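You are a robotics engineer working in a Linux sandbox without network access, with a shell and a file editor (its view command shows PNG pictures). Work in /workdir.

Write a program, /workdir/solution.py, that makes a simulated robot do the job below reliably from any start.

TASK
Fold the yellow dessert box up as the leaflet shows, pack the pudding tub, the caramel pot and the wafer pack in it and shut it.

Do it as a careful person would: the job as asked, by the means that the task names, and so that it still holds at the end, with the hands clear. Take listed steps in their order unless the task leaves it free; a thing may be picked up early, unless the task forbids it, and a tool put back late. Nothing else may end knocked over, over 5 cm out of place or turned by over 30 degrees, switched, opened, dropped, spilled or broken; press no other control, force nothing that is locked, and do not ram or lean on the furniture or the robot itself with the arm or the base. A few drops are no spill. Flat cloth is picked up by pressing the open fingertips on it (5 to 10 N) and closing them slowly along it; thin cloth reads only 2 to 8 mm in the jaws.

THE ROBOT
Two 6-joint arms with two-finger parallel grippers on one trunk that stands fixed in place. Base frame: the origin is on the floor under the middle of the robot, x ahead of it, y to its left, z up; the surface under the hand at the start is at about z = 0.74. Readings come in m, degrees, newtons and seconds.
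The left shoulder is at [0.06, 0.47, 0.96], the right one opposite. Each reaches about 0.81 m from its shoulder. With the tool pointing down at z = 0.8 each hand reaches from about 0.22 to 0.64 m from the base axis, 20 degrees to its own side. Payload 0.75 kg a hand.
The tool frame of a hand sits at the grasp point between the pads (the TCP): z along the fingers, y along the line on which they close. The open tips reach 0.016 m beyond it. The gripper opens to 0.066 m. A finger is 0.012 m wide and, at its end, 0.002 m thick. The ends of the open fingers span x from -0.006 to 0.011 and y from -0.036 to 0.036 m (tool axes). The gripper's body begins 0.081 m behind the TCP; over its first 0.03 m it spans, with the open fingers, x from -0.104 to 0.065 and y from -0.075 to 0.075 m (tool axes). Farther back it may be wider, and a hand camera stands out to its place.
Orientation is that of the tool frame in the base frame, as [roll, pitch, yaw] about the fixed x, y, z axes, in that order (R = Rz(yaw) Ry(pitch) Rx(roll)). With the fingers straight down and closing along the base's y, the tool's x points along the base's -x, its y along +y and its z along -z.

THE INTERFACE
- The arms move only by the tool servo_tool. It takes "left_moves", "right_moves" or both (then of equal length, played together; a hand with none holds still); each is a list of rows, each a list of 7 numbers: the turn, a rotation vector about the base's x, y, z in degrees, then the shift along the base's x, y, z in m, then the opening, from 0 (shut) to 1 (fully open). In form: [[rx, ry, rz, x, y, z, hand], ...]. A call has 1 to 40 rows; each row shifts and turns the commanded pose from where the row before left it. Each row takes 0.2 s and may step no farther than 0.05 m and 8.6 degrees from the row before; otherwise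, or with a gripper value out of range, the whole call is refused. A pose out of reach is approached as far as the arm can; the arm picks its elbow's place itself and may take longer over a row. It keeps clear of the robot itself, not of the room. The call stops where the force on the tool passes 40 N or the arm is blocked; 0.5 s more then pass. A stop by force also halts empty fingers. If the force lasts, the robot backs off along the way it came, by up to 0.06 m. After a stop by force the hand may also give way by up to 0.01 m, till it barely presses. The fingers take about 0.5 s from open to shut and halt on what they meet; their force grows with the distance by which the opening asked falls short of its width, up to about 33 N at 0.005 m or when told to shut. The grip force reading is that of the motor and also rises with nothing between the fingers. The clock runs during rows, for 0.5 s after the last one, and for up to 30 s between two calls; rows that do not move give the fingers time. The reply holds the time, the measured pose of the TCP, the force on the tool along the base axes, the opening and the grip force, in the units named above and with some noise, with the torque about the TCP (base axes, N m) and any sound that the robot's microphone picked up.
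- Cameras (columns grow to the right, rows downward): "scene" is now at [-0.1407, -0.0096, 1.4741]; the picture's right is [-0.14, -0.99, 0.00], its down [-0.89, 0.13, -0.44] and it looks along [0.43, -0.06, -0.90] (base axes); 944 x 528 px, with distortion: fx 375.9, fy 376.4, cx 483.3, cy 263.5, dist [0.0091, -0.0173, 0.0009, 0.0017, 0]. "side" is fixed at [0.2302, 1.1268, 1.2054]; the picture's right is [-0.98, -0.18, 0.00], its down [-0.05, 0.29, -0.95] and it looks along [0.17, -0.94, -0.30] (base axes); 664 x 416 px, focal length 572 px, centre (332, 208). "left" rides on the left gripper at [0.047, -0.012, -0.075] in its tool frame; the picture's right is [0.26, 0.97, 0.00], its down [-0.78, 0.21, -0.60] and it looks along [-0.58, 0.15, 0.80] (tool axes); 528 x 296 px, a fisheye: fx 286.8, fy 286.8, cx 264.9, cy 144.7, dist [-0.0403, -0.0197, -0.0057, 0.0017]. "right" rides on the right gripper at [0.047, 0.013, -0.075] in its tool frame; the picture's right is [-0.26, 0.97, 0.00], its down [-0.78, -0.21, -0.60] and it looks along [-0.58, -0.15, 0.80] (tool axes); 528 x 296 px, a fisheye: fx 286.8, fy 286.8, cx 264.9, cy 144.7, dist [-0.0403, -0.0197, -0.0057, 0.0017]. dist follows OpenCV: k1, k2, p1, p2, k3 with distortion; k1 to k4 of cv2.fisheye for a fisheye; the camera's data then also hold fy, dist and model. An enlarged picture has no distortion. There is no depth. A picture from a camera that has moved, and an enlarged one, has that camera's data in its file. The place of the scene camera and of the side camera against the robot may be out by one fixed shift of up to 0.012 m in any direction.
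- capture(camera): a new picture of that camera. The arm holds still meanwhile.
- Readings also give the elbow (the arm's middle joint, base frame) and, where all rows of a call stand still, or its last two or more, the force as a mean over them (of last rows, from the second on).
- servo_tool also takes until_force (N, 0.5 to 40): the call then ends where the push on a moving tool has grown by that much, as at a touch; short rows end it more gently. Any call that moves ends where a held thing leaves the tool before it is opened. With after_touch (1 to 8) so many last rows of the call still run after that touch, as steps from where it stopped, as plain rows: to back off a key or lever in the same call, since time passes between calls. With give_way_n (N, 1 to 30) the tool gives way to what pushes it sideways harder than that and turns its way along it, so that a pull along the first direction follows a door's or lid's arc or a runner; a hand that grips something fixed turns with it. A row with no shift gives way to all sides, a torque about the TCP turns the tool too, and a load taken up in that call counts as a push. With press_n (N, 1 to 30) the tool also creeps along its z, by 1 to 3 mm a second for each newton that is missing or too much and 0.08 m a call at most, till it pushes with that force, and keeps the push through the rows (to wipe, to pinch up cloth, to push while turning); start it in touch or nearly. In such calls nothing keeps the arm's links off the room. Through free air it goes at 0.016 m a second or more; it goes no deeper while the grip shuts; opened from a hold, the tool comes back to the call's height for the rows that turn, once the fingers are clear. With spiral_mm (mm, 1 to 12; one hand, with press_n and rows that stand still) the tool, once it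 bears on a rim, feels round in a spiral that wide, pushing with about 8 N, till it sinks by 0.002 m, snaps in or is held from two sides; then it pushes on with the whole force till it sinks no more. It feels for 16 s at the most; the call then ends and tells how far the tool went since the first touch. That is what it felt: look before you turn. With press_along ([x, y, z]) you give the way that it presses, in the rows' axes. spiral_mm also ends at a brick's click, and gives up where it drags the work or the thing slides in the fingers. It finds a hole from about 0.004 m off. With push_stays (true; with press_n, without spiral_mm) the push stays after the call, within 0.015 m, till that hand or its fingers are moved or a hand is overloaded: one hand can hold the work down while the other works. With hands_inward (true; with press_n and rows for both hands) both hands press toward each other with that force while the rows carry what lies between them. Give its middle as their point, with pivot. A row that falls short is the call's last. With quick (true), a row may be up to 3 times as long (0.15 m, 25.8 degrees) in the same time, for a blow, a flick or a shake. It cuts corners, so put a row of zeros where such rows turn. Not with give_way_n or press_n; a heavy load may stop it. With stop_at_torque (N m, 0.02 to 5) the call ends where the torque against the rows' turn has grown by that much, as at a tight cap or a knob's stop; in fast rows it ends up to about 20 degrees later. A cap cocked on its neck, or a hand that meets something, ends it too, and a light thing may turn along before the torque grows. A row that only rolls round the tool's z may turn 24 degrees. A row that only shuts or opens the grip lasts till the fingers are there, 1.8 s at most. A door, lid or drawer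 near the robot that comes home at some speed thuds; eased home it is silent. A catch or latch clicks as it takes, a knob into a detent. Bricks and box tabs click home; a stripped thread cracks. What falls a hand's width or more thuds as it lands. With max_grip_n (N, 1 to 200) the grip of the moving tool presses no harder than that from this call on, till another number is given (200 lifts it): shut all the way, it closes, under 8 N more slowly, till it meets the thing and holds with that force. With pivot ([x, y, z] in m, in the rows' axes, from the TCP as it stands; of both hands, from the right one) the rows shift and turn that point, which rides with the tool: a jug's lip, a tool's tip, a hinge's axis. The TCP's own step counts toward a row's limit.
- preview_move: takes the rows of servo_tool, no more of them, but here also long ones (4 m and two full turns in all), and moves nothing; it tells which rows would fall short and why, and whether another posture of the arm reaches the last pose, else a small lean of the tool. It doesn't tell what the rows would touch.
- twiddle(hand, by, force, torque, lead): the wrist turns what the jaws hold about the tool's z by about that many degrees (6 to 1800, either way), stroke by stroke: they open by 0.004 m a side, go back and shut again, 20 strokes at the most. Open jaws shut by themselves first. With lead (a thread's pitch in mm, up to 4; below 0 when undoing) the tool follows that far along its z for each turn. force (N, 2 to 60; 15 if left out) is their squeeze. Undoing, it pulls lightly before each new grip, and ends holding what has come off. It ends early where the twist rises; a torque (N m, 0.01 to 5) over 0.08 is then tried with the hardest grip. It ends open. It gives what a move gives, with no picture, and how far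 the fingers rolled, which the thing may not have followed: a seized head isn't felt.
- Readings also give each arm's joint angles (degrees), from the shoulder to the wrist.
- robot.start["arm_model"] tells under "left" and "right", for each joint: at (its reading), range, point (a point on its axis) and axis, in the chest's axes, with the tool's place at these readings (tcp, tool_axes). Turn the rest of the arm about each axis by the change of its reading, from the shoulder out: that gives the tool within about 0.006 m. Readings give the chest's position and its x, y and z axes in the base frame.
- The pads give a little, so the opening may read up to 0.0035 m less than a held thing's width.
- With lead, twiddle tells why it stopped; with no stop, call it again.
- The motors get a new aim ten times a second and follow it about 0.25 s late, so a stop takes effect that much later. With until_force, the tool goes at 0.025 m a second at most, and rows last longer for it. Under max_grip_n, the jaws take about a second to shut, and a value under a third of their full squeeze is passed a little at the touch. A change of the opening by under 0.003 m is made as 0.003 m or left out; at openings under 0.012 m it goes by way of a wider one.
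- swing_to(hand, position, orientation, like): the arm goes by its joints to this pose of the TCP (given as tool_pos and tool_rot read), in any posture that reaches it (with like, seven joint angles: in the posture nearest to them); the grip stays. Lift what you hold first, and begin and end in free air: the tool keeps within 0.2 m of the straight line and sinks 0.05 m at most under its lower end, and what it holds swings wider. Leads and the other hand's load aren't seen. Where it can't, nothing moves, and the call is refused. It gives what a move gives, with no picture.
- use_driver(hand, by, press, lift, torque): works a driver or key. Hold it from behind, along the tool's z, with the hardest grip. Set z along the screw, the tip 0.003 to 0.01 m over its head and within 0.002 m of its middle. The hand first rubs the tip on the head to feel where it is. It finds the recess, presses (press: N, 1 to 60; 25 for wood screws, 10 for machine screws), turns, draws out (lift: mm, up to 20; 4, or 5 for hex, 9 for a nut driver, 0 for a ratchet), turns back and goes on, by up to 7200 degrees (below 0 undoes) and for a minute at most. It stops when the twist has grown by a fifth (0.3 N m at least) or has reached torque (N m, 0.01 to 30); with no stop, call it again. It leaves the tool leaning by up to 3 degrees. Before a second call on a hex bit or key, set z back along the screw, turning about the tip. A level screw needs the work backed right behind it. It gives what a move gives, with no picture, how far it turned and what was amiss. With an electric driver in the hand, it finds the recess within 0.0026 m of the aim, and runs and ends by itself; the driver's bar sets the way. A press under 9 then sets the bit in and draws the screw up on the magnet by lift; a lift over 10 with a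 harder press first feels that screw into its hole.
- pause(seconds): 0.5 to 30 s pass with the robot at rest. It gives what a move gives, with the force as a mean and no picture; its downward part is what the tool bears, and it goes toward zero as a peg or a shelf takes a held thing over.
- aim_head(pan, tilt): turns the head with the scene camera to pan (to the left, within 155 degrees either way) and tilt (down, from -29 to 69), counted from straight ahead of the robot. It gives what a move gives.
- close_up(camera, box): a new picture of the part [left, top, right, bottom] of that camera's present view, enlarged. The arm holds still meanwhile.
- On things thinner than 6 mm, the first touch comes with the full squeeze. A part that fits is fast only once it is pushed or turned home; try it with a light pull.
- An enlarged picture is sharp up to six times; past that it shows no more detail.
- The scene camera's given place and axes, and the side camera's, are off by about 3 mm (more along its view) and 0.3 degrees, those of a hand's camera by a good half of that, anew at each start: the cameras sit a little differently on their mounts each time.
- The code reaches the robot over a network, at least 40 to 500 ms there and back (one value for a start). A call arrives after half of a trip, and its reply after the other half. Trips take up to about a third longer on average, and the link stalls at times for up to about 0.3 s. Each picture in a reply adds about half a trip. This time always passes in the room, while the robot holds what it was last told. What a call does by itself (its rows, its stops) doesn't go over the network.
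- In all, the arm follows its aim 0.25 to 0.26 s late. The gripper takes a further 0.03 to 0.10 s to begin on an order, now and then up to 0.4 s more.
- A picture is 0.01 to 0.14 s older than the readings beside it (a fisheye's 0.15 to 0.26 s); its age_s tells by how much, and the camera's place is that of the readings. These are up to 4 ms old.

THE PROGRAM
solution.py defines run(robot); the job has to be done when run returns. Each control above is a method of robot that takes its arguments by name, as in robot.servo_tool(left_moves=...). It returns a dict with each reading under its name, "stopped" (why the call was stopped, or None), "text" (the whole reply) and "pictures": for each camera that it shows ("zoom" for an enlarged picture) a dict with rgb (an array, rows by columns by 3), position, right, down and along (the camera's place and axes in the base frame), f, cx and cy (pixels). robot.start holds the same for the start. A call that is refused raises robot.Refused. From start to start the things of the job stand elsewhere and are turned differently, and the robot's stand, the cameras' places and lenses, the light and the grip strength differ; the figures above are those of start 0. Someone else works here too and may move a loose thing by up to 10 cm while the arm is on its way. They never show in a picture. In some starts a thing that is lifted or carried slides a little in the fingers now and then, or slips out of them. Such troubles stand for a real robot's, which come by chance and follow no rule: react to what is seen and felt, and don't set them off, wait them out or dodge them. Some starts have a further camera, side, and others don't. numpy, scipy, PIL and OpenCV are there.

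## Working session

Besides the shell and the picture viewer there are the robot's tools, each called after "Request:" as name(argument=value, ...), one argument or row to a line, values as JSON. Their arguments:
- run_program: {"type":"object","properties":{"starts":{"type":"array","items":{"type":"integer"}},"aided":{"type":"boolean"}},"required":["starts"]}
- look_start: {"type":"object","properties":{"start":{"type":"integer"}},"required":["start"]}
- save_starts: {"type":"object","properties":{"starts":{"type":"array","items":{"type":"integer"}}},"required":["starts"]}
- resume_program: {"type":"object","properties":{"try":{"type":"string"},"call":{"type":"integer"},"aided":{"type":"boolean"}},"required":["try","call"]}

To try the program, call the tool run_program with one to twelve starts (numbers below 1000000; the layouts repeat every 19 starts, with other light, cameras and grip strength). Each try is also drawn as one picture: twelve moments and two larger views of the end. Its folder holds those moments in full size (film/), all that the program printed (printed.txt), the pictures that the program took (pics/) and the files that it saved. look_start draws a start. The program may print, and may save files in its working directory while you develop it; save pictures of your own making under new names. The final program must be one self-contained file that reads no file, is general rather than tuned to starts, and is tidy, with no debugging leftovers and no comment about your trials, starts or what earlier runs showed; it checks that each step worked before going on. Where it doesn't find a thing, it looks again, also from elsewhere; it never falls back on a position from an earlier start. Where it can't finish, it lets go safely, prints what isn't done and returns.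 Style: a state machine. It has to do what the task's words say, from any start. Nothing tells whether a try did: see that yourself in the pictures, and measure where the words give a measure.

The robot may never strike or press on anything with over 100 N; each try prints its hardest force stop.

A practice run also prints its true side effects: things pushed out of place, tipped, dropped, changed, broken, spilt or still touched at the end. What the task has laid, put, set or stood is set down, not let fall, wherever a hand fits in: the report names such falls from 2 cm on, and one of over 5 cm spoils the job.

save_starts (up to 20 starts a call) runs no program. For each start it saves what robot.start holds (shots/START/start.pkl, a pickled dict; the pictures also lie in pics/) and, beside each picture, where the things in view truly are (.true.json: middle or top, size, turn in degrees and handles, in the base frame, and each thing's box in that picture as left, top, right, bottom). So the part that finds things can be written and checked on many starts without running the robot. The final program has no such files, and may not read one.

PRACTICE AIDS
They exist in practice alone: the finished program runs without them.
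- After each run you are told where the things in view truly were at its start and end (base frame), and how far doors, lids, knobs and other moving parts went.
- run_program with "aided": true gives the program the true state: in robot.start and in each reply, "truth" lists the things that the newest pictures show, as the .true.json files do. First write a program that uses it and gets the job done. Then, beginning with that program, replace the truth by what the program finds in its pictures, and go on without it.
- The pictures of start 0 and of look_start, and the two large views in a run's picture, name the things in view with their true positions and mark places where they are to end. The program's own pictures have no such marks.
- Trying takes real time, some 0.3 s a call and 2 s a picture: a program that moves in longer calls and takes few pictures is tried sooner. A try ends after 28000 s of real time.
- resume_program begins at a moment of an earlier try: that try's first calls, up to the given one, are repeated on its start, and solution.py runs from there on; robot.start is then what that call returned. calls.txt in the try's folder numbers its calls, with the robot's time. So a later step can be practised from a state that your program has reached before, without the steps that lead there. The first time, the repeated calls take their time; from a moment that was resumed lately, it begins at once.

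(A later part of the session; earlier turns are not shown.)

```bash
cd /workdir/dev; cat act.py
```

```text
def park(rig, *arms):
    """Take hands that touch nothing out of the way and out of the picture."""
    height = rig.box.corners()[:, 2].max() - BOARD_TOP + 0.05 if rig.box else 0.15
    ways = {}
    for arm in arms:
        if not arm.parked:
            arm.trim = np.zeros(6)
            rest = dict(p=np.array([0.32, 0.45 * arm.side, 0.95]), R=leaning(-arm.side * X))
            ways[arm] = rig.travel(arm, rest, max(height, 0.1))
    if ways:
        rig.together(ways, quick=True, max_grip_n=200)
    for arm in ways:
        if arm.adrift:
            rig.regain(arm)
        arm.parked = True


def let_go(rig, *arms):
    """Ease off, open what is shut, and draw back along the fingers."""
    ways = {arm: [dict(force=0 * Z, rows=2), dict(gap=max(arm.gap, 0.03), rows=1 if arm.gap > 0.03 else 4), dict(p=arm.p - 0.045 * arm.R[:, 2])]
            for arm in arms if not arm.parked}
    if ways:
        rig.together(ways)


def hold(rig, arm, u, v, lean, towards=None, closing=None, force=20, gap=0.0, height=3):
    """Press on the box from above with both fingertips."""
    box = rig.box
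    place = box.at(u, v, height)
    towards = box.along(*towards) if towards else unit((arm.chain.points[0] - place) * [1, 1, 0])
    R = leaning(box.along(*(closing or (-arm.side, 0))), towards, lean)
    rig.go(arm, at(place + 0.015 * Z, R, gap=gap))
    rig.settle(arm, within=0.003)
    rig.move(arm, at(place, R, step=0.008), dict(force=-force * Z))


def drag(rig, arm, goal, v, lean):
    """Slide the box over the board under two fingertips."""
    hold(rig, arm, 0, v, lean, towards=(0, arm.side), force=6, gap=0.06)
    T = turn(Z, goal.yaw - rig.box.yaw)
    p = goal.at(0, 0) + T @ (arm.p - rig.box.at(0, 0))
    rig.move(arm, dict(force=2 * unit(p - arm.p) - 6 * Z), dict(p=p, R=T @ arm.R, step=0.011), wait=2)
    rig.box = goal


class Hook:
    """The outer finger of an open hand, as a hook under a cut edge that turns about a crease."""

    def __init__(self, rig, arm, crease, edge, tilt=12, lean=10, gap=FULL_GAP):
        self.rig, self.arm, self.edge, self.gap = rig, arm, edge, gap
        point, axis = rig.box.on('base', *PANELS[crease][1]), unit(rig.box.along(*HINGES[crease][1]))
        self.pivot = point + axis * ((edge - point) @ axis)
        spoke = edge - self.pivot
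        self.out, self.length = unit(spoke * [1, 1, 0]), np.linalg.norm(spoke)
        self.start = np.degrees(np.arcsin(spoke[2] / self.length))
        across = axis * np.sign(axis @ (arm.chain.points[0] - edge))
        R = turn(np.cross(Z, self.out), tilt) @ leaning(np.cross(Z, across), across, lean)
        self.R = R @ turn(Z, 180) if abs(arm.chain.posture(edge, R)[0][5]) > np.radians(171) else R
        self.corner = tip(np.sign(self.R[:, 1] @ self.out), gap) - 0.004 * np.sign(self.R[2, 0]) * min(lean / 10, 1) * X
        self.depth, self.push, self.arc = 0, 0, []

    def at(self, point, **more):
        return at(point, self.R, self.corner, **more)

    def catch(self, push, lowest):
        """Come down outside the edge, no lower than lowest over the board, and bear on it."""
        self.depth, self.push = min(0.012, self.edge[2] - BOARD_TOP - lowest), push
        place = self.edge - self.depth * Z
        self.rig.go(self.arm, self.at(self.edge + 0.012 * (self.out + Z), gap=self.gap))
        self.rig.settle(self.arm, within=0.0015)
        self.rig.move(self.arm, self.at(place + 0.008 * self.out, step=0.008, force=-2 * Z),
                      self.at(place, force=-Z - push * self.out, rows=3), dict(rows=1))

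    def swing(self, top, pace, moment=0.1, press=0):
        """Take the edge up to an angle; toward the upright the finger goes over to the outer face."""
        for angle in np.linspace(self.start, top, int((top - self.start) / pace) + 2)[1:]:
            c, s, over = np.cos(np.radians(angle)), np.sin(np.radians(angle)), np.interp(angle, [60, 90], [0, 1])
            radial, normal, r = c * self.out + s * Z, c * Z - s * self.out, self.length - 0.012 * over
            force = moment / r * min((angle - self.start) / 15, 1) * normal - np.interp(angle, [30, 60], [self.push, 0]) * radial
            self.arc.append(self.at(self.pivot + r * radial - self.depth * (1 - over) * Z - 0.0015 * over * normal, force=force, rows=1))
        self.rig.move(self.arm, *self.arc, *[dict(force=press * normal)] * (press > 0), wait=2)
        if press:
            self.rig.move(self.arm, dict(force=normal), *self.arc[-2:-7:-1])

    def leave(self, rise):
        p = self.arm.p
        self.rig.move(self.arm, dict(p=p + 0.012 * self.out + rise * Z, force=0 * Z, rows=3), dict(p=p + 0.03 * self.out + 0.045 * Z))


def prime_side(rig, s, top):
    """Pin one side down and lift the whole blank by the opposite, overhanging one: the pinned side keeps a slant."""
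    if s == FAR:
        hold(rig, rig.right, 118, -133, 0, closing=(0, 1), gap=0.064)
        hook = Hook(rig, rig.left, ('side', s), rig.box.on(('side', -s), -139.7, 30), lean=20)
    else:
        hold(rig, rig.left, -118, 45, 10, towards=(0, 1), closing=(0, 1), gap=0.064)
        hook = Hook(rig, rig.right, ('side', s), rig.box.on(('side', -s), 139.7, -45), lean=25)
    hook.catch(3, -0.012)
    hook.swing(top, 4, moment=0.25)
    rig.move(hook.arm, *hook.arc[-2::-1], hook.at(hook.edge - hook.depth * Z, force=-hook.out))
    hook.leave(0)
    rig.box.bends['side', s] = 9


def fold_side(rig, s, press):
    """Fold a side far over, so that it springs back to about upright."""
    edge = rig.box.on(('side', s), s * 139.7, -38)
    hook = Hook(rig, rig.right, ('side', s), edge, lean=10 if s == NEAR else 20)
    hook.catch(3, 0 if rig.floor(edge, 0.002) == BOARD_TOP else -0.008)
    hook.swing(150, 8, press=press)
    hook.leave(0.03)
    rig.box.bends['side', s] = 80


def fold_ear(rig, arm, ear, lean):
    """Sweep an ear round with the outer finger, held low, and squeeze it toward its side."""
    box, s, out = rig.box, ear[1], PANELS[ear][2][1]
    R = leaning(box.along(-out, 0), box.along(0, out), lean)
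    outer = np.sign(R[:, 1] @ box.along(s, 0))

    def finger(u, v, gap, fu=0, fv=0, height=10, **more):
        return at(box.at(s * u, out * v, height), R, tip(outer, gap / 1000), gap=gap / 1000, force=box.along(s * fu, out * fv), **more)

    v = 104 if out > 0 else 101
    rig.go(arm, finger(138, v, 66, height=60))
    rig.settle(arm, within=0.003)
    rig.move(arm, finger(138, v, 66), finger(94, v, 50, -1), finger(76, v - 3, 44, -1.2), finger(62, 90, 44, -0.8, -0.8),
             finger(54, 70, 44, 0, -1), step=0.01)
    rig.move(arm, finger(55, 48, 36, 0.5, -1), finger(64, 35, 20, 1, -0.7), finger(75, 31, 10, 1.3, -0.5), step=0.008, wait=2)
    rig.move(arm, finger(58, 36, 10, height=25, rows=3), finger(52, 50, 10, height=80, rows=3))
    box.bends[ear] = 84


def grip_side(rig, arm, s, lean=23):
    """Take a side by its faces, which stands it upright."""
    box, v = rig.box, 22 * arm.side
    R = leaning(box.along(-arm.side, 0), box.along(0, arm.side), lean)
    rig.go(arm, at(box.at(s * 97, v + 3 * arm.side, 65), R, gap=0.05))
    rig.move(arm, at(box.at(s * 95, v, 20), R, step=0.015), at(box.at(s * 91.5, v, 20), R, gap=0, rows=4), wait=2)
    box.bends['side', s] = 90


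def raise_front(rig):
    """Tilt the blank by its near side, hook the front edge, and swing the front wall up."""
    box, holder = rig.box, rig.right
    grip_side(rig, holder, NEAR)
    held = holder.p
    rig.move(holder, dict(p=held + box.along(0.003, 0, 0.04), step=0.008, force=box.along(0, 0.7)))
    hook = Hook(rig, rig.left, 'front', box.on('inner', 0, 168) + 0.0192 * Z, tilt=15, lean=0)
    hook.catch(2.2, 0.002)
    rig.move(holder, dict(p=held, step=0.008, force=box.along(0, 1.5)), dict(force=box.along(0, 1, -15)))
    hook.swing(100, 6)
    hook.leave(0.03)
    box.bends['front'] = 50


def roll_front(rig):
    """Stand the front wall up, roll the inner wall over the ears and pinch it against them."""
    box, arm = rig.box, rig.left
    grip_side(rig, rig.right, NEAR)
    rig.move(rig.right, dict(force=box.along(0, 1, -15)))

    def finger(v, height, gap, fv=0, fz=0, lean=0, up=0, **more):
        R = leaning(box.along(0, 1), box.along(0, 1), lean)
        local = tip(-1, gap / 1000) - np.array([0, 0.4 * up + 2 * (up > 0), up]) / 1000
        return at(box.at(12, v, height), R, local, gap=gap / 1000, force=box.along(0, fv, fz), **more)

    _, v, height = box.measure(box.on('inner', 12, 168))
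    rig.go(arm, finger(v + 15, height, 0, lean=28, up=12), height=0.13)
    way = []
    for angle in np.linspace(np.degrees(np.arctan2(height, v - 66.6)), 90, 9):
        c, s, push = np.cos(np.radians(angle)), np.sin(np.radians(angle)), np.interp(angle, [30, 70], [1.5, 0])
        way.append(finger(66.6 + 101 * c + 1.5 * s, 101 * s, np.interp(angle, [45, 90], [0, 60]), -push * c - 0.5 * s, 0.5 * c - push * s,
                          np.interp(angle, [50, 90], [28, 12]), 12, rows=1 if way else 3))
    rig.move(arm, *way)
    angles = np.radians([20, 35, 50, 65, 80, 95])
    way = [finger(62 - 40 * s + 3 * c, 50 + 40 * c + 3 * s, gap, -2.5 * c, -2.5 * s, 14, rows=2)
           for c, s, gap in zip(np.cos(angles), np.sin(angles), (66, 66, 66, 62, 56, 51))]
    rig.move(arm, *way[:3])
    rig.move(arm, *way[3:])
    rig.move(arm, finger(25, 36, 46, 0, -2.5, 13, rows=2), finger(31, 24, 39, 0, -2, 10, rows=2), finger(39, 19, 29, 0, -1, 6, rows=2),
             finger(39, 3.5, 30, 0, -8, rows=5), wait=2)
    rig.move(arm, finger(39, 5, 30, rows=2), finger(54, 5, 14, rows=4), finger(63.3, 5, 0, rows=4), wait=5)
    rig.move(arm, finger(48, 8, 30, rows=3), finger(48, 70, 30))
    box.bends.update({'front': 90, 'rim': 80, 'inner': 100, **{(part, s): 90 for part in ('side', 'front ear') for s in (NEAR, FAR)}})


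def press_rim(rig, lean, force):
    """Press on the top of the front wall with both fingertips of the left hand."""
    box, arm = rig.box, rig.left
    R = leaning(box.along(-1, 0), box.along(0, 1), lean)
    corner = tip() - 0.004 * np.sign(R[2, 0]) * X
    rig.go(arm, at(box.at(0, 62, 70), R, corner, gap=0.06))
    rig.settle(arm, within=0.0015)
    rig.move(arm, at(box.at(0, 62, 51), R, corner, step=0.008), dict(force=-force * Z), wait=2)


def raise_back(rig):
    """Tip the tray by its front wall, hook the end of the flap, and swing the back wall up."""
    box, holder = rig.box, rig.left
    R = leaning(box.along(0, 1), box.along(-1, 0), 20)
    grip = at(box.at(-15, 63.3, 22), R)
    rig.go(holder, at(box.at(-28, 63.3, 65), R, gap=0.04))
    rig.move(holder, dict(grip, step=0.015), dict(gap=0, rows=3), wait=2)
    edge, T = box.at(0, 68, 0), turn(box.along(-1, 0), 7)
    rig.move(holder, dict(p=edge + T @ (grip['p'] - edge), R=T @ R, rows=4))
    hook = Hook(rig, rig.right, 'back', box.on('flap', 15, -275) + 0.0245 * Z, tilt=15, lean=0, gap=0.05)
    hook.catch(1.8, 0.002)
    rig.move(holder, dict(grip, rows=4), dict(force=-12 * Z))
    hook.swing(96, 4)
    rig.move(hook.arm, *[dict(point, force=point['force'] / 2) for point in hook.arc[:int(0.46 * len(hook.arc)):-1]])
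    hook.leave(0.03)
    box.bends.update(back=33, lid=5)


def wing_jaws(box, s, roll, out, v, gap, flip=1, slant=0, **more):
    """The waypoint with the fingers along a wing's crease, rolled round it and so far out from it."""
    c, n = np.cos(np.radians(roll)), np.sin(np.radians(roll))
    R = frame(box.along(s * c * slant, 1, n * slant, 'lid'), flip * box.along(-s * n, 0, c, 'lid'))
    return at(box.on('lid', s * (87.1 + out * c), v, out * n), R, gap=gap / 1000, **more)


def turn_wing(rig, s):
    """Turn a wing up by its faces; the lid is bent forward meanwhile, so that it stays steep."""
    box, arm, start = rig.box, rig.right, rig.box.bends['wing', s]
    rig.go(arm, wing_jaws(box, s, start, 24, -250, 60), height=0.2)
    rig.move(arm, dict(rows=2), wing_jaws(box, s, start, 23, -200, 60, step=0.015), dict(gap=0, rows=3), wait=2)
    shapes = [box.bent({'lid': lid}) for lid in np.linspace(box.bends['lid'], 44, 18)]
    rig.move(arm, *[wing_jaws(shape, s, roll, 23, -200, 0, rows=1) for shape, roll in zip(shapes, np.linspace(start, 112, 18))], wait=2)
    rig.move(arm, wing_jaws(shapes[-1], s, 95, 28, -200, 50, rows=4), wing_jaws(shapes[-1], s, 95, 40, -290, 50))
    box.bends.update({('wing', s): 55, 'lid': 20})


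def pinch_wing(rig, s):
    """Take wing and lid from outside, and pinch the fold flat."""
    box, arm = rig.box, rig.right

    def jaws(roll, *place, **more):
        return wing_jaws(box, s, roll, *place, -s, 0.34 * (180 - roll) / 60, **more)

    rig.go(arm, jaws(120, -18, -305, 66), height=0.2)
    rig.move(arm, dict(rows=2), jaws(120, -18, -260, 66), dict(rows=2), jaws(120, -14, -190, 66), step=0.012, wait=1)
    way = [jaws(180 - half, 33 * np.cos(np.radians(half)) - 12 + half / 9, -190, 66 * np.sin(np.radians(half)), rows=2)
           for half in np.linspace(60, 0, 11)]
    rig.move(arm, *way[:5], wait=1)
    rig.move(arm, *way[5:], wait=3)
    rig.move(arm, jaws(160, 18, -190, 28, rows=3), jaws(135, 5, -190, 66, rows=4), jaws(135, -5, -300, 66), step=0.02)
    box.bends['wing', s] = 92


def fold_flap(rig, top):
    """Take the flap by its faces and bend it a little beyond square, lowering the lid meanwhile."""
    box, arm = rig.box, rig.right

    def jaws(v, gap, t=0, **more):
        shape = box.bent({k: box.bends[k] + t * (end - box.bends[k]) for k, end in (('back', 16), ('lid', 16), ('flap', top))})
        R = frame(shape.along(0, 1, 0, 'flap'), shape.along(0, 0, 1, 'flap'))
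        return at(shape.on('flap', 0, v), R, gap=gap / 1000, **more)

    rig.go(arm, jaws(-300, 60), height=0.2)
    rig.move(arm, jaws(-252, 60, step=0.015), dict(gap=0, rows=3), wait=2)
    rig.move(arm, *[jaws(-252, 0, t, rows=1) for t in np.linspace(0, 1, 27)[1:]], wait=2)
    rig.move(arm, dict(gap=FULL_GAP, rows=4), dict(p=arm.p - 0.05 * arm.R[:, 2]), step=0.015)
    rig.move(arm, dict(p=box.at(0, -230, 190), R=leaning(box.along(0, 1))))
    box.bends.update(back=25, lid=15, flap=58)


def straddle(box, lid, fv=0, fz=0, **more):
    """The waypoint with one fingertip behind the back wall and the other on the lid."""
    shape = box.bent({'back': 90, 'lid': lid})
    heel, crease, up = box.at(0, -68.3, 28), shape.on('lid', 0, -114.7, -1.5), shape.along(0, -1, 0, 'lid')
    k = (crease - heel) @ up
    toe = crease + up * (np.sqrt(k * k + FULL_GAP ** 2 - (crease - heel) @ (crease - heel)) - k)
    return at(heel, frame(np.cross(toe - heel, box.along(1, 0)), toe - heel), tip(-1), gap=FULL_GAP, force=box.along(0, fv, fz), **more)


def raise_lid(rig):
    """Push the lid up and half over, and end astride of its crease."""
    box, arm = rig.box, rig.right

    def finger(back, lid, v, w, lean, push=0, shift=(0, 0, 0), **more):
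        shape = box.bent({'back': back, 'lid': lid})
        R = leaning(box.along(0, 1), box.along(0, -1), lean)
        return at(shape.on('lid', 0, v, w) + box.along(*shift) / 1000, R, tip(1), gap=FULL_GAP, force=push * shape.along(0, 0, 1, 'lid'), **more)

    back, lid = box.bends['back'], box.bends['lid']
    rig.go(arm, finger(back, lid, -238, 0, 35, shift=(0, -55, 70)), height=0.18)
    way = [finger(back, lid, -238, 0, 35, shift=(0, -35, 10)), finger(back, lid, -238, 0, 35, shift=(0, -16, -12))]
    for t in np.linspace(0, 1, 9):
        shape = back + t * (90 - back), lid + t * (28 - lid)
        way.append(finger(*shape, -224 + 30 * t * t, -3 - 8 * max(np.cos(np.radians(sum(shape))), 0), 35 + 8 * t, t))
    rig.move(arm, *way, finger(90, 28, -160, -3, 48, 1), step=0.012)
    rig.move(arm, straddle(box, 48, 1.3, -1.4), step=0.006, wait=1)
    box.bends.update(back=90, lid=47)


def tuck_flap(rig):
    """Bend the flap under with both left fingertips, lower it behind the front wall and press the lid on."""
    box, arm, holder = rig.box, rig.left, rig.right
    lid, flap = box.bends['lid'], box.bends['flap']

    def fingers(lid, flap, w=-1.5, push=0, **more):
        shape = box.bent({'lid': lid, 'flap': flap})
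        place = shape.on('flap', 0, -264, w)
        force = push * unit(shape.on('lid', 0, -114.7) - place) - 0.15 * push * Z
        return at(place, leaning(box.along(-1, 0), box.along(0, 1), 32), tip() - 0.005 * X, gap=0.05, force=force, **more)

    rig.go(arm, fingers(lid, flap, -25))
    rig.settle(arm, holder, within=0.0015)
    rig.move(arm, fingers(lid, flap, step=0.008), wait=1)
    for lid, flap, push in (52, flap + 8, 1.5), (56, flap + 22, 2.5), (59, 98, 3), (63, 113, 3.3), (70, 113, 3.3), (75.5, 111, 3.2):
        rig.together({arm: [fingers(lid, flap, push=push, rows=4)], holder: [straddle(box, lid - 3, 0.95 * push, rows=4)]}, wait=1)
        rig.settle(arm, holder, within=0.002, tries=2)
    rig.move(holder, straddle(box, 76, 4, -4, rows=3))
    arm.trim, holder.trim = np.zeros(6), np.zeros(6)
    rig.together({arm: [dict(p=arm.p + box.along(0, 0.025, 0.004), force=0 * Z, rows=5)], holder: [straddle(box, 78, 0.5, -5, rows=5)]}, wait=1)
    rig.move(holder, straddle(box, 88, 0, -7, rows=5), wait=2)
    rig.move(arm, dict(p=arm.p + 0.03 * Z))
    box.bends.update(lid=90, flap=90)
```

```bash
cd /workdir/dev; cat carry.py job.py
```

```text
SLOTS = {'wafer pack': (47, -8), 'caramel pot': (-1, -22), 'pudding tub': (-51, -2)}
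ROOM = 0.165


def hand_points(gap):
    """Points on the fingers and on the body of a hand, in its tool frame."""
    fingers = [(0.0025 + x * min(0.0055 + 0.34 * d, 0.027), s * (gap / 2 + y * min(0.002 + 0.37 * d, 0.021)), 0.016 - d)
               for d in np.arange(0, 0.09, 0.006) for x in (-1, -0.5, 0, 0.5, 1) for y in (0, 1) for s in (-1, 1)]
    blocks = (((-0.03, 0.035), (-0.075, 0.075), (-0.102, -0.081)), ((-0.104, -0.03), (-0.024, 0.024), (-0.15, -0.095)),
              ((0.035, 0.065), (-0.03, 0.03), (-0.1, -0.066)))
    body = [p for block in blocks for p in itertools.product(*(np.linspace(a, b, int((b - a) / 0.012) + 2) for a, b in block))]
    return np.array(fingers + body)


class Transfer:
    """Moving one of the three things with the left hand."""

    def __init__(self, rig, name):
        self.rig, self.arm, self.name = rig, rig.left, name
        self.solid, self.place = GOODS[name], rig.goods[name]
        self.obstacles = np.vstack([rig.box.surface()] + [GOODS[other].surface(place) for other, place in rig.goods.items() if other != name])
        self.tree = cKDTree(self.obstacles)
        stance, self.lift = self.solid.stance(self.place.lying)
        self.righting = turn(Z, self.place.yaw) @ stance.T @ turn(Z, -self.place.yaw)
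        self.hands = {gap: hand_points(gap) for gap in (min(self.solid.width + more, FULL_GAP) for more in (0.026, 0.014))}
        self.grip_point = tip() - 0.006 * Z * self.place.lying
        self.grip_height = self.solid.height / 2 if self.place.lying else 0.009

    def taking(self, R, foot=None, **more):
        foot = self.place.foot if foot is None else foot
        return at(foot + (self.lift if self.place.lying else self.grip_height) * Z, R, self.grip_point, **more)

    def putting(self, R, foot, **more):
        return at(foot + self.grip_height * Z, R, self.grip_point, **more)

    def clearance(self, pose, gap):
        points = self.hands[gap] @ pose['R'].T + pose['p']
        ground = np.where(points[:, 0] < 0.205, 0.845, self.rig.floor(points, 0.006))
        return min(self.tree.query(points[points[:, 2] > ground + 0.012], distance_upper_bound=0.012)[0].min(), 0.012,
                   0.012 * ((points[:, 2] - ground).min() > 0.002))

    def joints(self, pose, near=None):
        """The joint angles for a pose if it is well within reach, else None."""
        chain = self.arm.chain
        if chain.slack(pose['p'], pose['R']) < 0.008:
            return None
        q, miss = chain.posture(pose['p'], pose['R']) if near is None else chain.solve(pose['p'], pose['R'], near, 100)
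        return q if miss < 1e-4 and abs(q[5]) < 2.9 and abs(q[3]) < 1.6 and 0.35 < q[4] < 2.1 else None

    def grasps(self, choices):
        """Of the choices (cost, tool axes, anything), those that the hand has room and reach for, the best first."""
        rated = [(cost + 4000 * (0.012 - room) + 500 * (FULL_GAP - gap), R, gap, more) for cost, R, more in choices for gap in self.hands
                 if (room := self.clearance(self.taking(R), gap)) > 0.004]
        for _, R, gap, more in sorted(rated, key=lambda r: r[0]):
            if (q := self.joints(self.taking(R))) is not None:
                yield R, gap, q, more

    def spots(self):
        """Free places on the board or the table beyond the room that the folding takes, the nearest first."""
        rig, radius = self.rig, self.solid.radius
        spots = level_grid(np.arange(0.29, 0.56, 0.01), np.arange(ROOM + radius + 0.012, 0.4, 0.01), 0).reshape(-1, 3)
        spots[:, 2], local = rig.floor(spots), rig.on_board(spots)
        outside = (np.abs(local) - BOARD_HALF).max(1)
        firm = (outside < -radius - 0.005) | ((local[:, 1] > BOARD_HALF[1] + 0.055) & (np.abs(local[:, 0]) < BOARD_HALF[0] - 0.02))
        free = cKDTree(self.obstacles[:, :2]).query(spots[:, :2])[0]
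        cost = np.linalg.norm(spots - self.place.foot, axis=1) + 3 * np.maximum(radius + 0.04 - free, 0) + 0.03 * (outside > 0)
        good = firm & (local[:, 1] < rig.table_end - radius - 0.02) & (free > radius + 0.02)
        return spots[good][cost[good].argsort()]

    def set_aside(self):
        """Stand the thing on a free spot; False if there is no way to."""
        yaw, choices = self.place.yaw, []
        for closing in range(0, 360, 15) if self.solid.round and not self.place.lying else (yaw + 90, yaw - 90):
            for lean in (45, 38, 52) if self.place.lying else (0, 12, -12, 24, -24, 34, -34):
                towards = turn(Z, yaw if self.place.lying else closing + 90) @ X
                choices.append((abs(lean - 45 * self.place.lying), leaning(turn(Z, closing) @ X, towards, lean), None))
        spots = self.spots()
        for R, gap, q, _ in itertools.islice(self.grasps(choices), 6):
            for spot, swivel in itertools.product(np.vstack([spots[:5], spots[5:150:5]]), (0, -30, 30, -60, 60, -90, 90)):
                end = self.putting(turn(Z, swivel) @ self.righting @ R, spot)
                if self.clearance(end, min(self.hands)) > 0.01 and self.joints(end, q) is not None:
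                    self.move(R, gap, spot, end['R'])
                    return True
        return False

    def pack(self):
        """Stand the thing in its place in the tray; False if there is no way to."""
        if self.place.lying:
            return False
        box, choices = self.rig.box, []
        foot = box.at(*SLOTS[self.name], 3)
        for flip in 1, -1:
            R = leaning(box.along(0, flip), box.along(-1, 0), 8) if self.solid.round else leaning(box.along(-flip, 0), box.along(0, 1), 10)
            if self.joints(self.putting(R, foot)) is not None:
                swivels = range(-90, 91, 15) if self.solid.round else [(self.place.yaw - box.yaw) % 180 + k for k in (-270, -90, 90)]
                choices += [(abs(swivel) / 10 + 3 * (flip < 0), turn(Z, swivel) @ R, R) for swivel in swivels if abs(swivel) < 150]
        for R, gap, q, R_end in self.grasps(choices):
            if self.joints(self.putting(R_end, foot), q) is not None:
                self.move(R, gap, foot, R_end)
                return True
        return False

    def move(self, R, gap, foot, R_end):
        self.take(R, gap)
        origin, R = self.place.foot, self.arm.R
        try:
            self.carry(origin, foot, R_end)
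        except Setback:
            if self.holds():
                self.carry(self.arm.p + self.arm.R @ self.grip_point - self.grip_height * Z, origin, R)
            raise
        finally:
            self.release()
        self.rig.goods[self.name] = self.place._replace(foot=foot, lying=False, yaw=self.place.yaw + np.degrees(log_rot(R_end @ R.T)[2]))

    def holds(self):
        return self.solid.width - 0.013 < self.rig.gap(self.arm) < self.solid.width + 0.004

    def take(self, R, gap):
        """Look once more from just above the thing, and take it by its sides."""
        rig, arm = self.rig, self.arm
        over = self.height_near(self.place.foot, self.place.foot[2] + self.lift + self.solid.radius) - self.place.foot[2] + 0.015
        rig.go(arm, self.taking(R, self.place.foot + over * Z + 0.012 * R[:, 0], gap=FULL_GAP), height=0.12, wait=4)
        seen = rig.find_again(rig.hand_picture(arm), self.name, 0.012)
        if not seen or np.linalg.norm(seen.foot - self.place.foot) > 0.012:
            del rig.goods[self.name]
            raise Setback(f'the {self.name} is no longer where it was')
        if not self.solid.round:
            R = turn(Z, (seen.yaw - self.place.yaw + 90) % 180 - 90) @ R
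        self.place = seen
        rig.move(arm, self.taking(R, seen.foot + (over - 0.012) * Z, gap=gap))
        rig.settle(arm)
        rig.move(arm, self.taking(R), step=0.012)
        rig.settle(arm, within=0.0015)
        rig.move(arm, dict(gap=0, rows=1), wait=4, max_grip_n=5)
        arm.load = self.name

    def height_near(self, point, least):
        near = np.linalg.norm((self.obstacles - point)[:, :2], axis=1) < self.solid.radius + 0.035
        return self.obstacles[near, 2].max(initial=least)

    def carry(self, start, end, R_end):
        """Carry the thing as low as what stands along the way allows, and set it down."""
        rig, arm, R = self.rig, self.arm, self.arm.R
        if not self.holds():
            raise Setback(f'the fingers missed the {self.name}')
        shares, swivel = np.linspace(0, 1, int(np.linalg.norm(end - start) / 0.02) + 2), log_rot(R_end @ R.T)
        feet = start + shares[:, None] * (end - start)
        heights = [self.height_near(foot, rig.floor(foot, 0.06)) + 0.012 + 0.02 * self.place.lying for foot in feet]
        feet[:, 2] = [max(heights[max(i - 1, 0):i + 2]) for i in range(len(feet))]
        rig.move(arm, *[self.putting(exp_rot(swivel * t) @ R, foot) for t, foot in zip(shares, feet)], step=0.022)
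        rig.settle(arm)
        rig.move(arm, self.putting(R_end, end - 0.001 * Z), step=0.01, wait=1)
        rig.settle(arm, within=0.002, tries=2)

    def release(self):
        arm = self.arm
        arm.load = None
        self.rig.move(arm, dict(gap=self.solid.width + 0.009, rows=1), dict(rows=4), dict(p=arm.p - 0.03 * arm.R[:, 2], step=0.012))


class GiveUp(Exception):
    """A step has failed too often."""


SIDES = [('side', NEAR), ('side', FAR)]
WINGS = [('wing', NEAR), ('wing', FAR)]


class Job(Eyes):
    """The state machine. A state judges by the last look whether its step is done, and then returns the next state.
    Otherwise it acts and returns nothing: the hands let go, the robot looks, and the same state judges again."""

    def __init__(self, robot):
        super().__init__(robot)
        self.state, self.interrupted = 'survey', None
        self.tries, self.reviewed, self.calibrations = collections.Counter(), False, 0

    def work(self):
        try:
            while self.state != 'done':
                self.step()
            print('The box is folded, packed and shut.')
        except GiveUp as reason:
            print(f'Not done: {self.state.replace("_", " ")} and all that follows ({reason}).')
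            with contextlib.suppress(Setback):
                self.withdraw()

    def step(self):
        try:
            if not self.reviewed:
                self.review()
            if self.state in self.NEED_ROOM and self.in_the_way():
                self.state, self.interrupted = 'clear_space', self.state
            self.reviewed = False
            following = getattr(self, self.state)()
            if following:
                self.state, self.reviewed = following, True
        except Setback as setback:
            print(f'{self.state}: {setback}')
            self.attempt('recover', 25)

    def attempt(self, what, limit=4):
        """Count a try at something, and tell how many went before it."""
        self.tries[what] += 1
        if self.tries[what] > limit:
            raise GiveUp(f'{limit} tries to {what} were not enough')
        return self.tries[what] - 1

    def withdraw(self):
        let_go(self, self.left, self.right)
        park(self, self.left, self.right)

    def review(self):
        self.withdraw()
        if self.board:
            self.look_at_box()
            if self.state in ('clear_space', 'pack', *self.NEED_ROOM):
                self.look_at_goods()

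    def slack_creases(self, creases, least):
        return [crease for crease in creases if self.box.bends[crease] < least]

    def middle(self, y):
        """The x of the board's middle line at a y."""
        return self.board.foot[0] - np.tan(np.radians(self.board.yaw)) * (y - self.board.foot[1])

    def is_at(self, goal, dx, dy, turned=5):
        return abs(self.box.x - goal.x) < dx and abs(self.box.y - goal.y) < dy and abs(self.box.yaw - goal.yaw) < turned

    def station(self, x, y):
        """The box at a working place, but farther off if the board is, and then farther left to stay in the left hand's reach."""
        farther = max(self.middle(y) - 0.465, 0)
        return Box(x + farther, y + 0.9 * farther, 0, self.box.bends)

    def in_the_way(self):
        return [name for name, place in self.goods.items() if GOODS[name].surface(place)[:, 1].min() < ROOM]

    def set_aside(self, names):
        """Set one of these things aside, or else the thing that stands closest to them."""
        others = sorted(set(self.goods) - set(names), key=lambda other: np.linalg.norm(self.goods[other].foot - self.goods[names[0]].foot))
        if not any(Transfer(self, name).set_aside() for name in [*names, *others[:1]]):
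            raise Setback(f'there is no way to take the {names[0]}')

    # The states, in their order.

    NEED_ROOM = 'overhang', 'bring_front_near', 'fold_front_ears', 'raise_front_wall', 'bring_tray_near'

    def survey(self):
        if self.board:
            return 'clear_space'
        self.attempt('find the box')
        self.search_blank()
        self.calibrate()
        self.look_at_board()
        self.look_at_goods()

    def clear_space(self):
        if not self.in_the_way():
            return self.interrupted or 'overhang'
        self.attempt('clear space', 12)
        self.set_aside(sorted(self.in_the_way(), key=lambda name: -self.goods[name].foot[1]))

    def overhanging(self):
        """The side that can be reached from below when it sticks out over the board's edge."""
        return NEAR if self.middle(-0.075) > 0.418 else FAR

    def overhang(self):
        middle = self.middle(-0.075)
        x = np.clip(0.405, middle - 0.058, middle - 0.038) if self.overhanging() == NEAR else middle + 0.038
        goal = Box(x, -0.075, self.board.yaw, self.box.bends)
        if self.is_at(goal, 0.005, 0.012, 3):
            return 'calibrate_again'
        self.attempt('slide the blank over the edge', 6)
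        drag(self, self.right, goal, -10, 15)

    def calibrate_again(self):
        if self.loose:
            return 'prime_side'
        self.attempt('calibrate', 3)
        self.calibrate()
        self.look_at_board()
        self.loose = list(SIDES)

    def prime_side(self):
        s = -self.overhanging()
        if self.box.bends['side', s] > 5:
            return 'fold_sides'
        if abs(self.on_board(self.box.at(0, 0))[0]) < 0.031:
            return 'overhang'
        prime_side(self, s, 38 + 5 * self.attempt('bend a side up'))

    def fold_sides(self):
        sides = self.slack_creases(SIDES, 66)
        if not sides:
            return 'fold_back_ears'
        s = self.overhanging() if len(sides) > 1 else sides[0][1]
        more = 3 * self.attempt(f'fold side {s}')
        hold(self, self.left, -20, 40, 28)
        fold_side(self, s, (10 if s == NEAR else 15) + more)

    def fold_back_ears(self):
        ears = [('back ear', FAR), ('back ear', NEAR)]
        self.loose = SIDES + ears
        if not (ears := self.slack_creases(ears, 68)):
            return 'bring_front_near'
        self.attempt('fold the back ears')
        hold(self, self.left, -20, 40, 28)
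        for ear in ears:
            fold_ear(self, self.right, ear, 15)

    def bring_front_near(self):
        goal = self.station(0.4, -0.045)
        if self.is_at(goal, 0.008, 0.01):
            return 'fold_front_ears'
        self.attempt('slide the blank to the left', 6)
        drag(self, self.right, goal, -10, 15)

    def fold_front_ears(self):
        ears = [('front ear', FAR), ('front ear', NEAR)]
        self.loose = SIDES + ears + [('back ear', FAR), ('back ear', NEAR)]
        if not (ears := self.slack_creases(ears, 68)):
            return 'stand_far_side'
        self.attempt('fold the front ears')
        hold(self, self.right, 0, -38, 26, towards=(0, -1))
        for ear in ears:
            fold_ear(self, self.left, ear, 22 if ear[1] == FAR else 15)

    def stand_far_side(self):
        if self.box.bends['side', FAR] > 78 or self.tries['stand the far side up'] % 3 == 2:
            return 'raise_front_wall'
        self.attempt('stand the far side up', 8)
        hold(self, self.right, 0, -38, 26, towards=(0, -1))
        grip_side(self, self.left, FAR, 25)

    def raise_front_wall(self):
        self.loose = list(dict.fromkeys(self.loose + ['front', 'rim', 'inner']))
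        if self.box.bends['front'] > 28:
            return 'roll_front_wall'
        self.attempt('raise the front wall')
        raise_front(self)

    def roll_front_wall(self):
        if self.box.bends['front'] > 78 and self.box.bends['rim'] + self.box.bends['inner'] > 160:
            return 'seat_tabs'
        self.attempt('roll the inner wall')
        self.heard = ''
        roll_front(self)

    def seat_tabs(self):
        self.box.bends.update({'front': 90, 'rim': 85, 'inner': 95, **{(part, s): 90 for part in ('side', 'front ear') for s in (NEAR, FAR)}})
        self.loose = [('back ear', FAR), ('back ear', NEAR), 'back', 'lid']
        if self.heard.count('click') > 1 or self.tries['seat the tabs'] > 1:
            return 'raise_back_wall'
        press_rim(self, 20, 15 + 6 * self.attempt('seat the tabs'))

    def raise_back_wall(self):
        if self.box.bends['back'] > 18:
            return 'fold_wings'
        self.attempt('raise the back wall')
        raise_back(self)

    def fold_wings(self):
        self.loose = ['back', 'lid', 'flap', *WINGS]
        if not (wings := self.slack_creases(WINGS, 80)):
            return 'fold_flap'
        s = wings[0][1]
        self.attempt(f'fold wing {s}', 6)
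        hold(self, self.left, 0, -30, 22, towards=(0, 1), force=22, gap=0.06)
        (turn_wing if self.box.bends['wing', s] < 40 else pinch_wing)(self, s)

    def fold_flap(self):
        if self.box.bends['flap'] > 46:
            return 'bring_tray_near'
        top = 112 + 5 * self.attempt('fold the flap')
        hold(self, self.left, 0, -30, 22, towards=(0, 1), force=22, gap=0.06)
        fold_flap(self, top)

    def bring_tray_near(self):
        goal = self.station(0.39, -0.005)
        if self.is_at(goal, 0.01, 0.01, 6):
            return 'pack'
        self.attempt('slide the tray to the left', 6)
        drag(self, self.left, goal, -30, 22)

    def is_packed(self, name):
        place = self.goods[name]
        extent = np.abs(self.box.measure(GOODS[name].surface(place))[:, :2]).max(0)
        return not place.lying and (extent < (84, 52)).all() and np.linalg.norm(self.box.measure(place.foot)[:2] - SLOTS[name]) < 12

    def pack(self):
        for name in GOODS:
            if name not in self.goods:
                raise Setback(f'the {name} is nowhere to be seen')
            if not self.is_packed(name):
                self.attempt(f'pack the {name}', 6)
                if not Transfer(self, name).pack():
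                    self.set_aside([name])
                return None
        return 'shut_lid'

    def shut_lid(self):
        self.loose = ['back', 'lid', 'flap']
        if self.box.bends['back'] > 80 and self.box.bends['lid'] > 82:
            return 'done'
        self.attempt('shut the lid')
        press_rim(self, 35, 10)
        raise_lid(self)
        self.move(self.left, dict(force=0 * Z, rows=2), dict(p=self.left.p + 0.04 * Y + 0.025 * Z))
        park(self, self.left)
        self.look_at_box()
        tuck_flap(self)
        hold(self, self.left, 0, 48, 25, towards=(0, 1), force=15, gap=0.05, height=51)
        let_go(self, self.right)
        park(self, self.right)


def run(robot):
    Job(robot).work()
```

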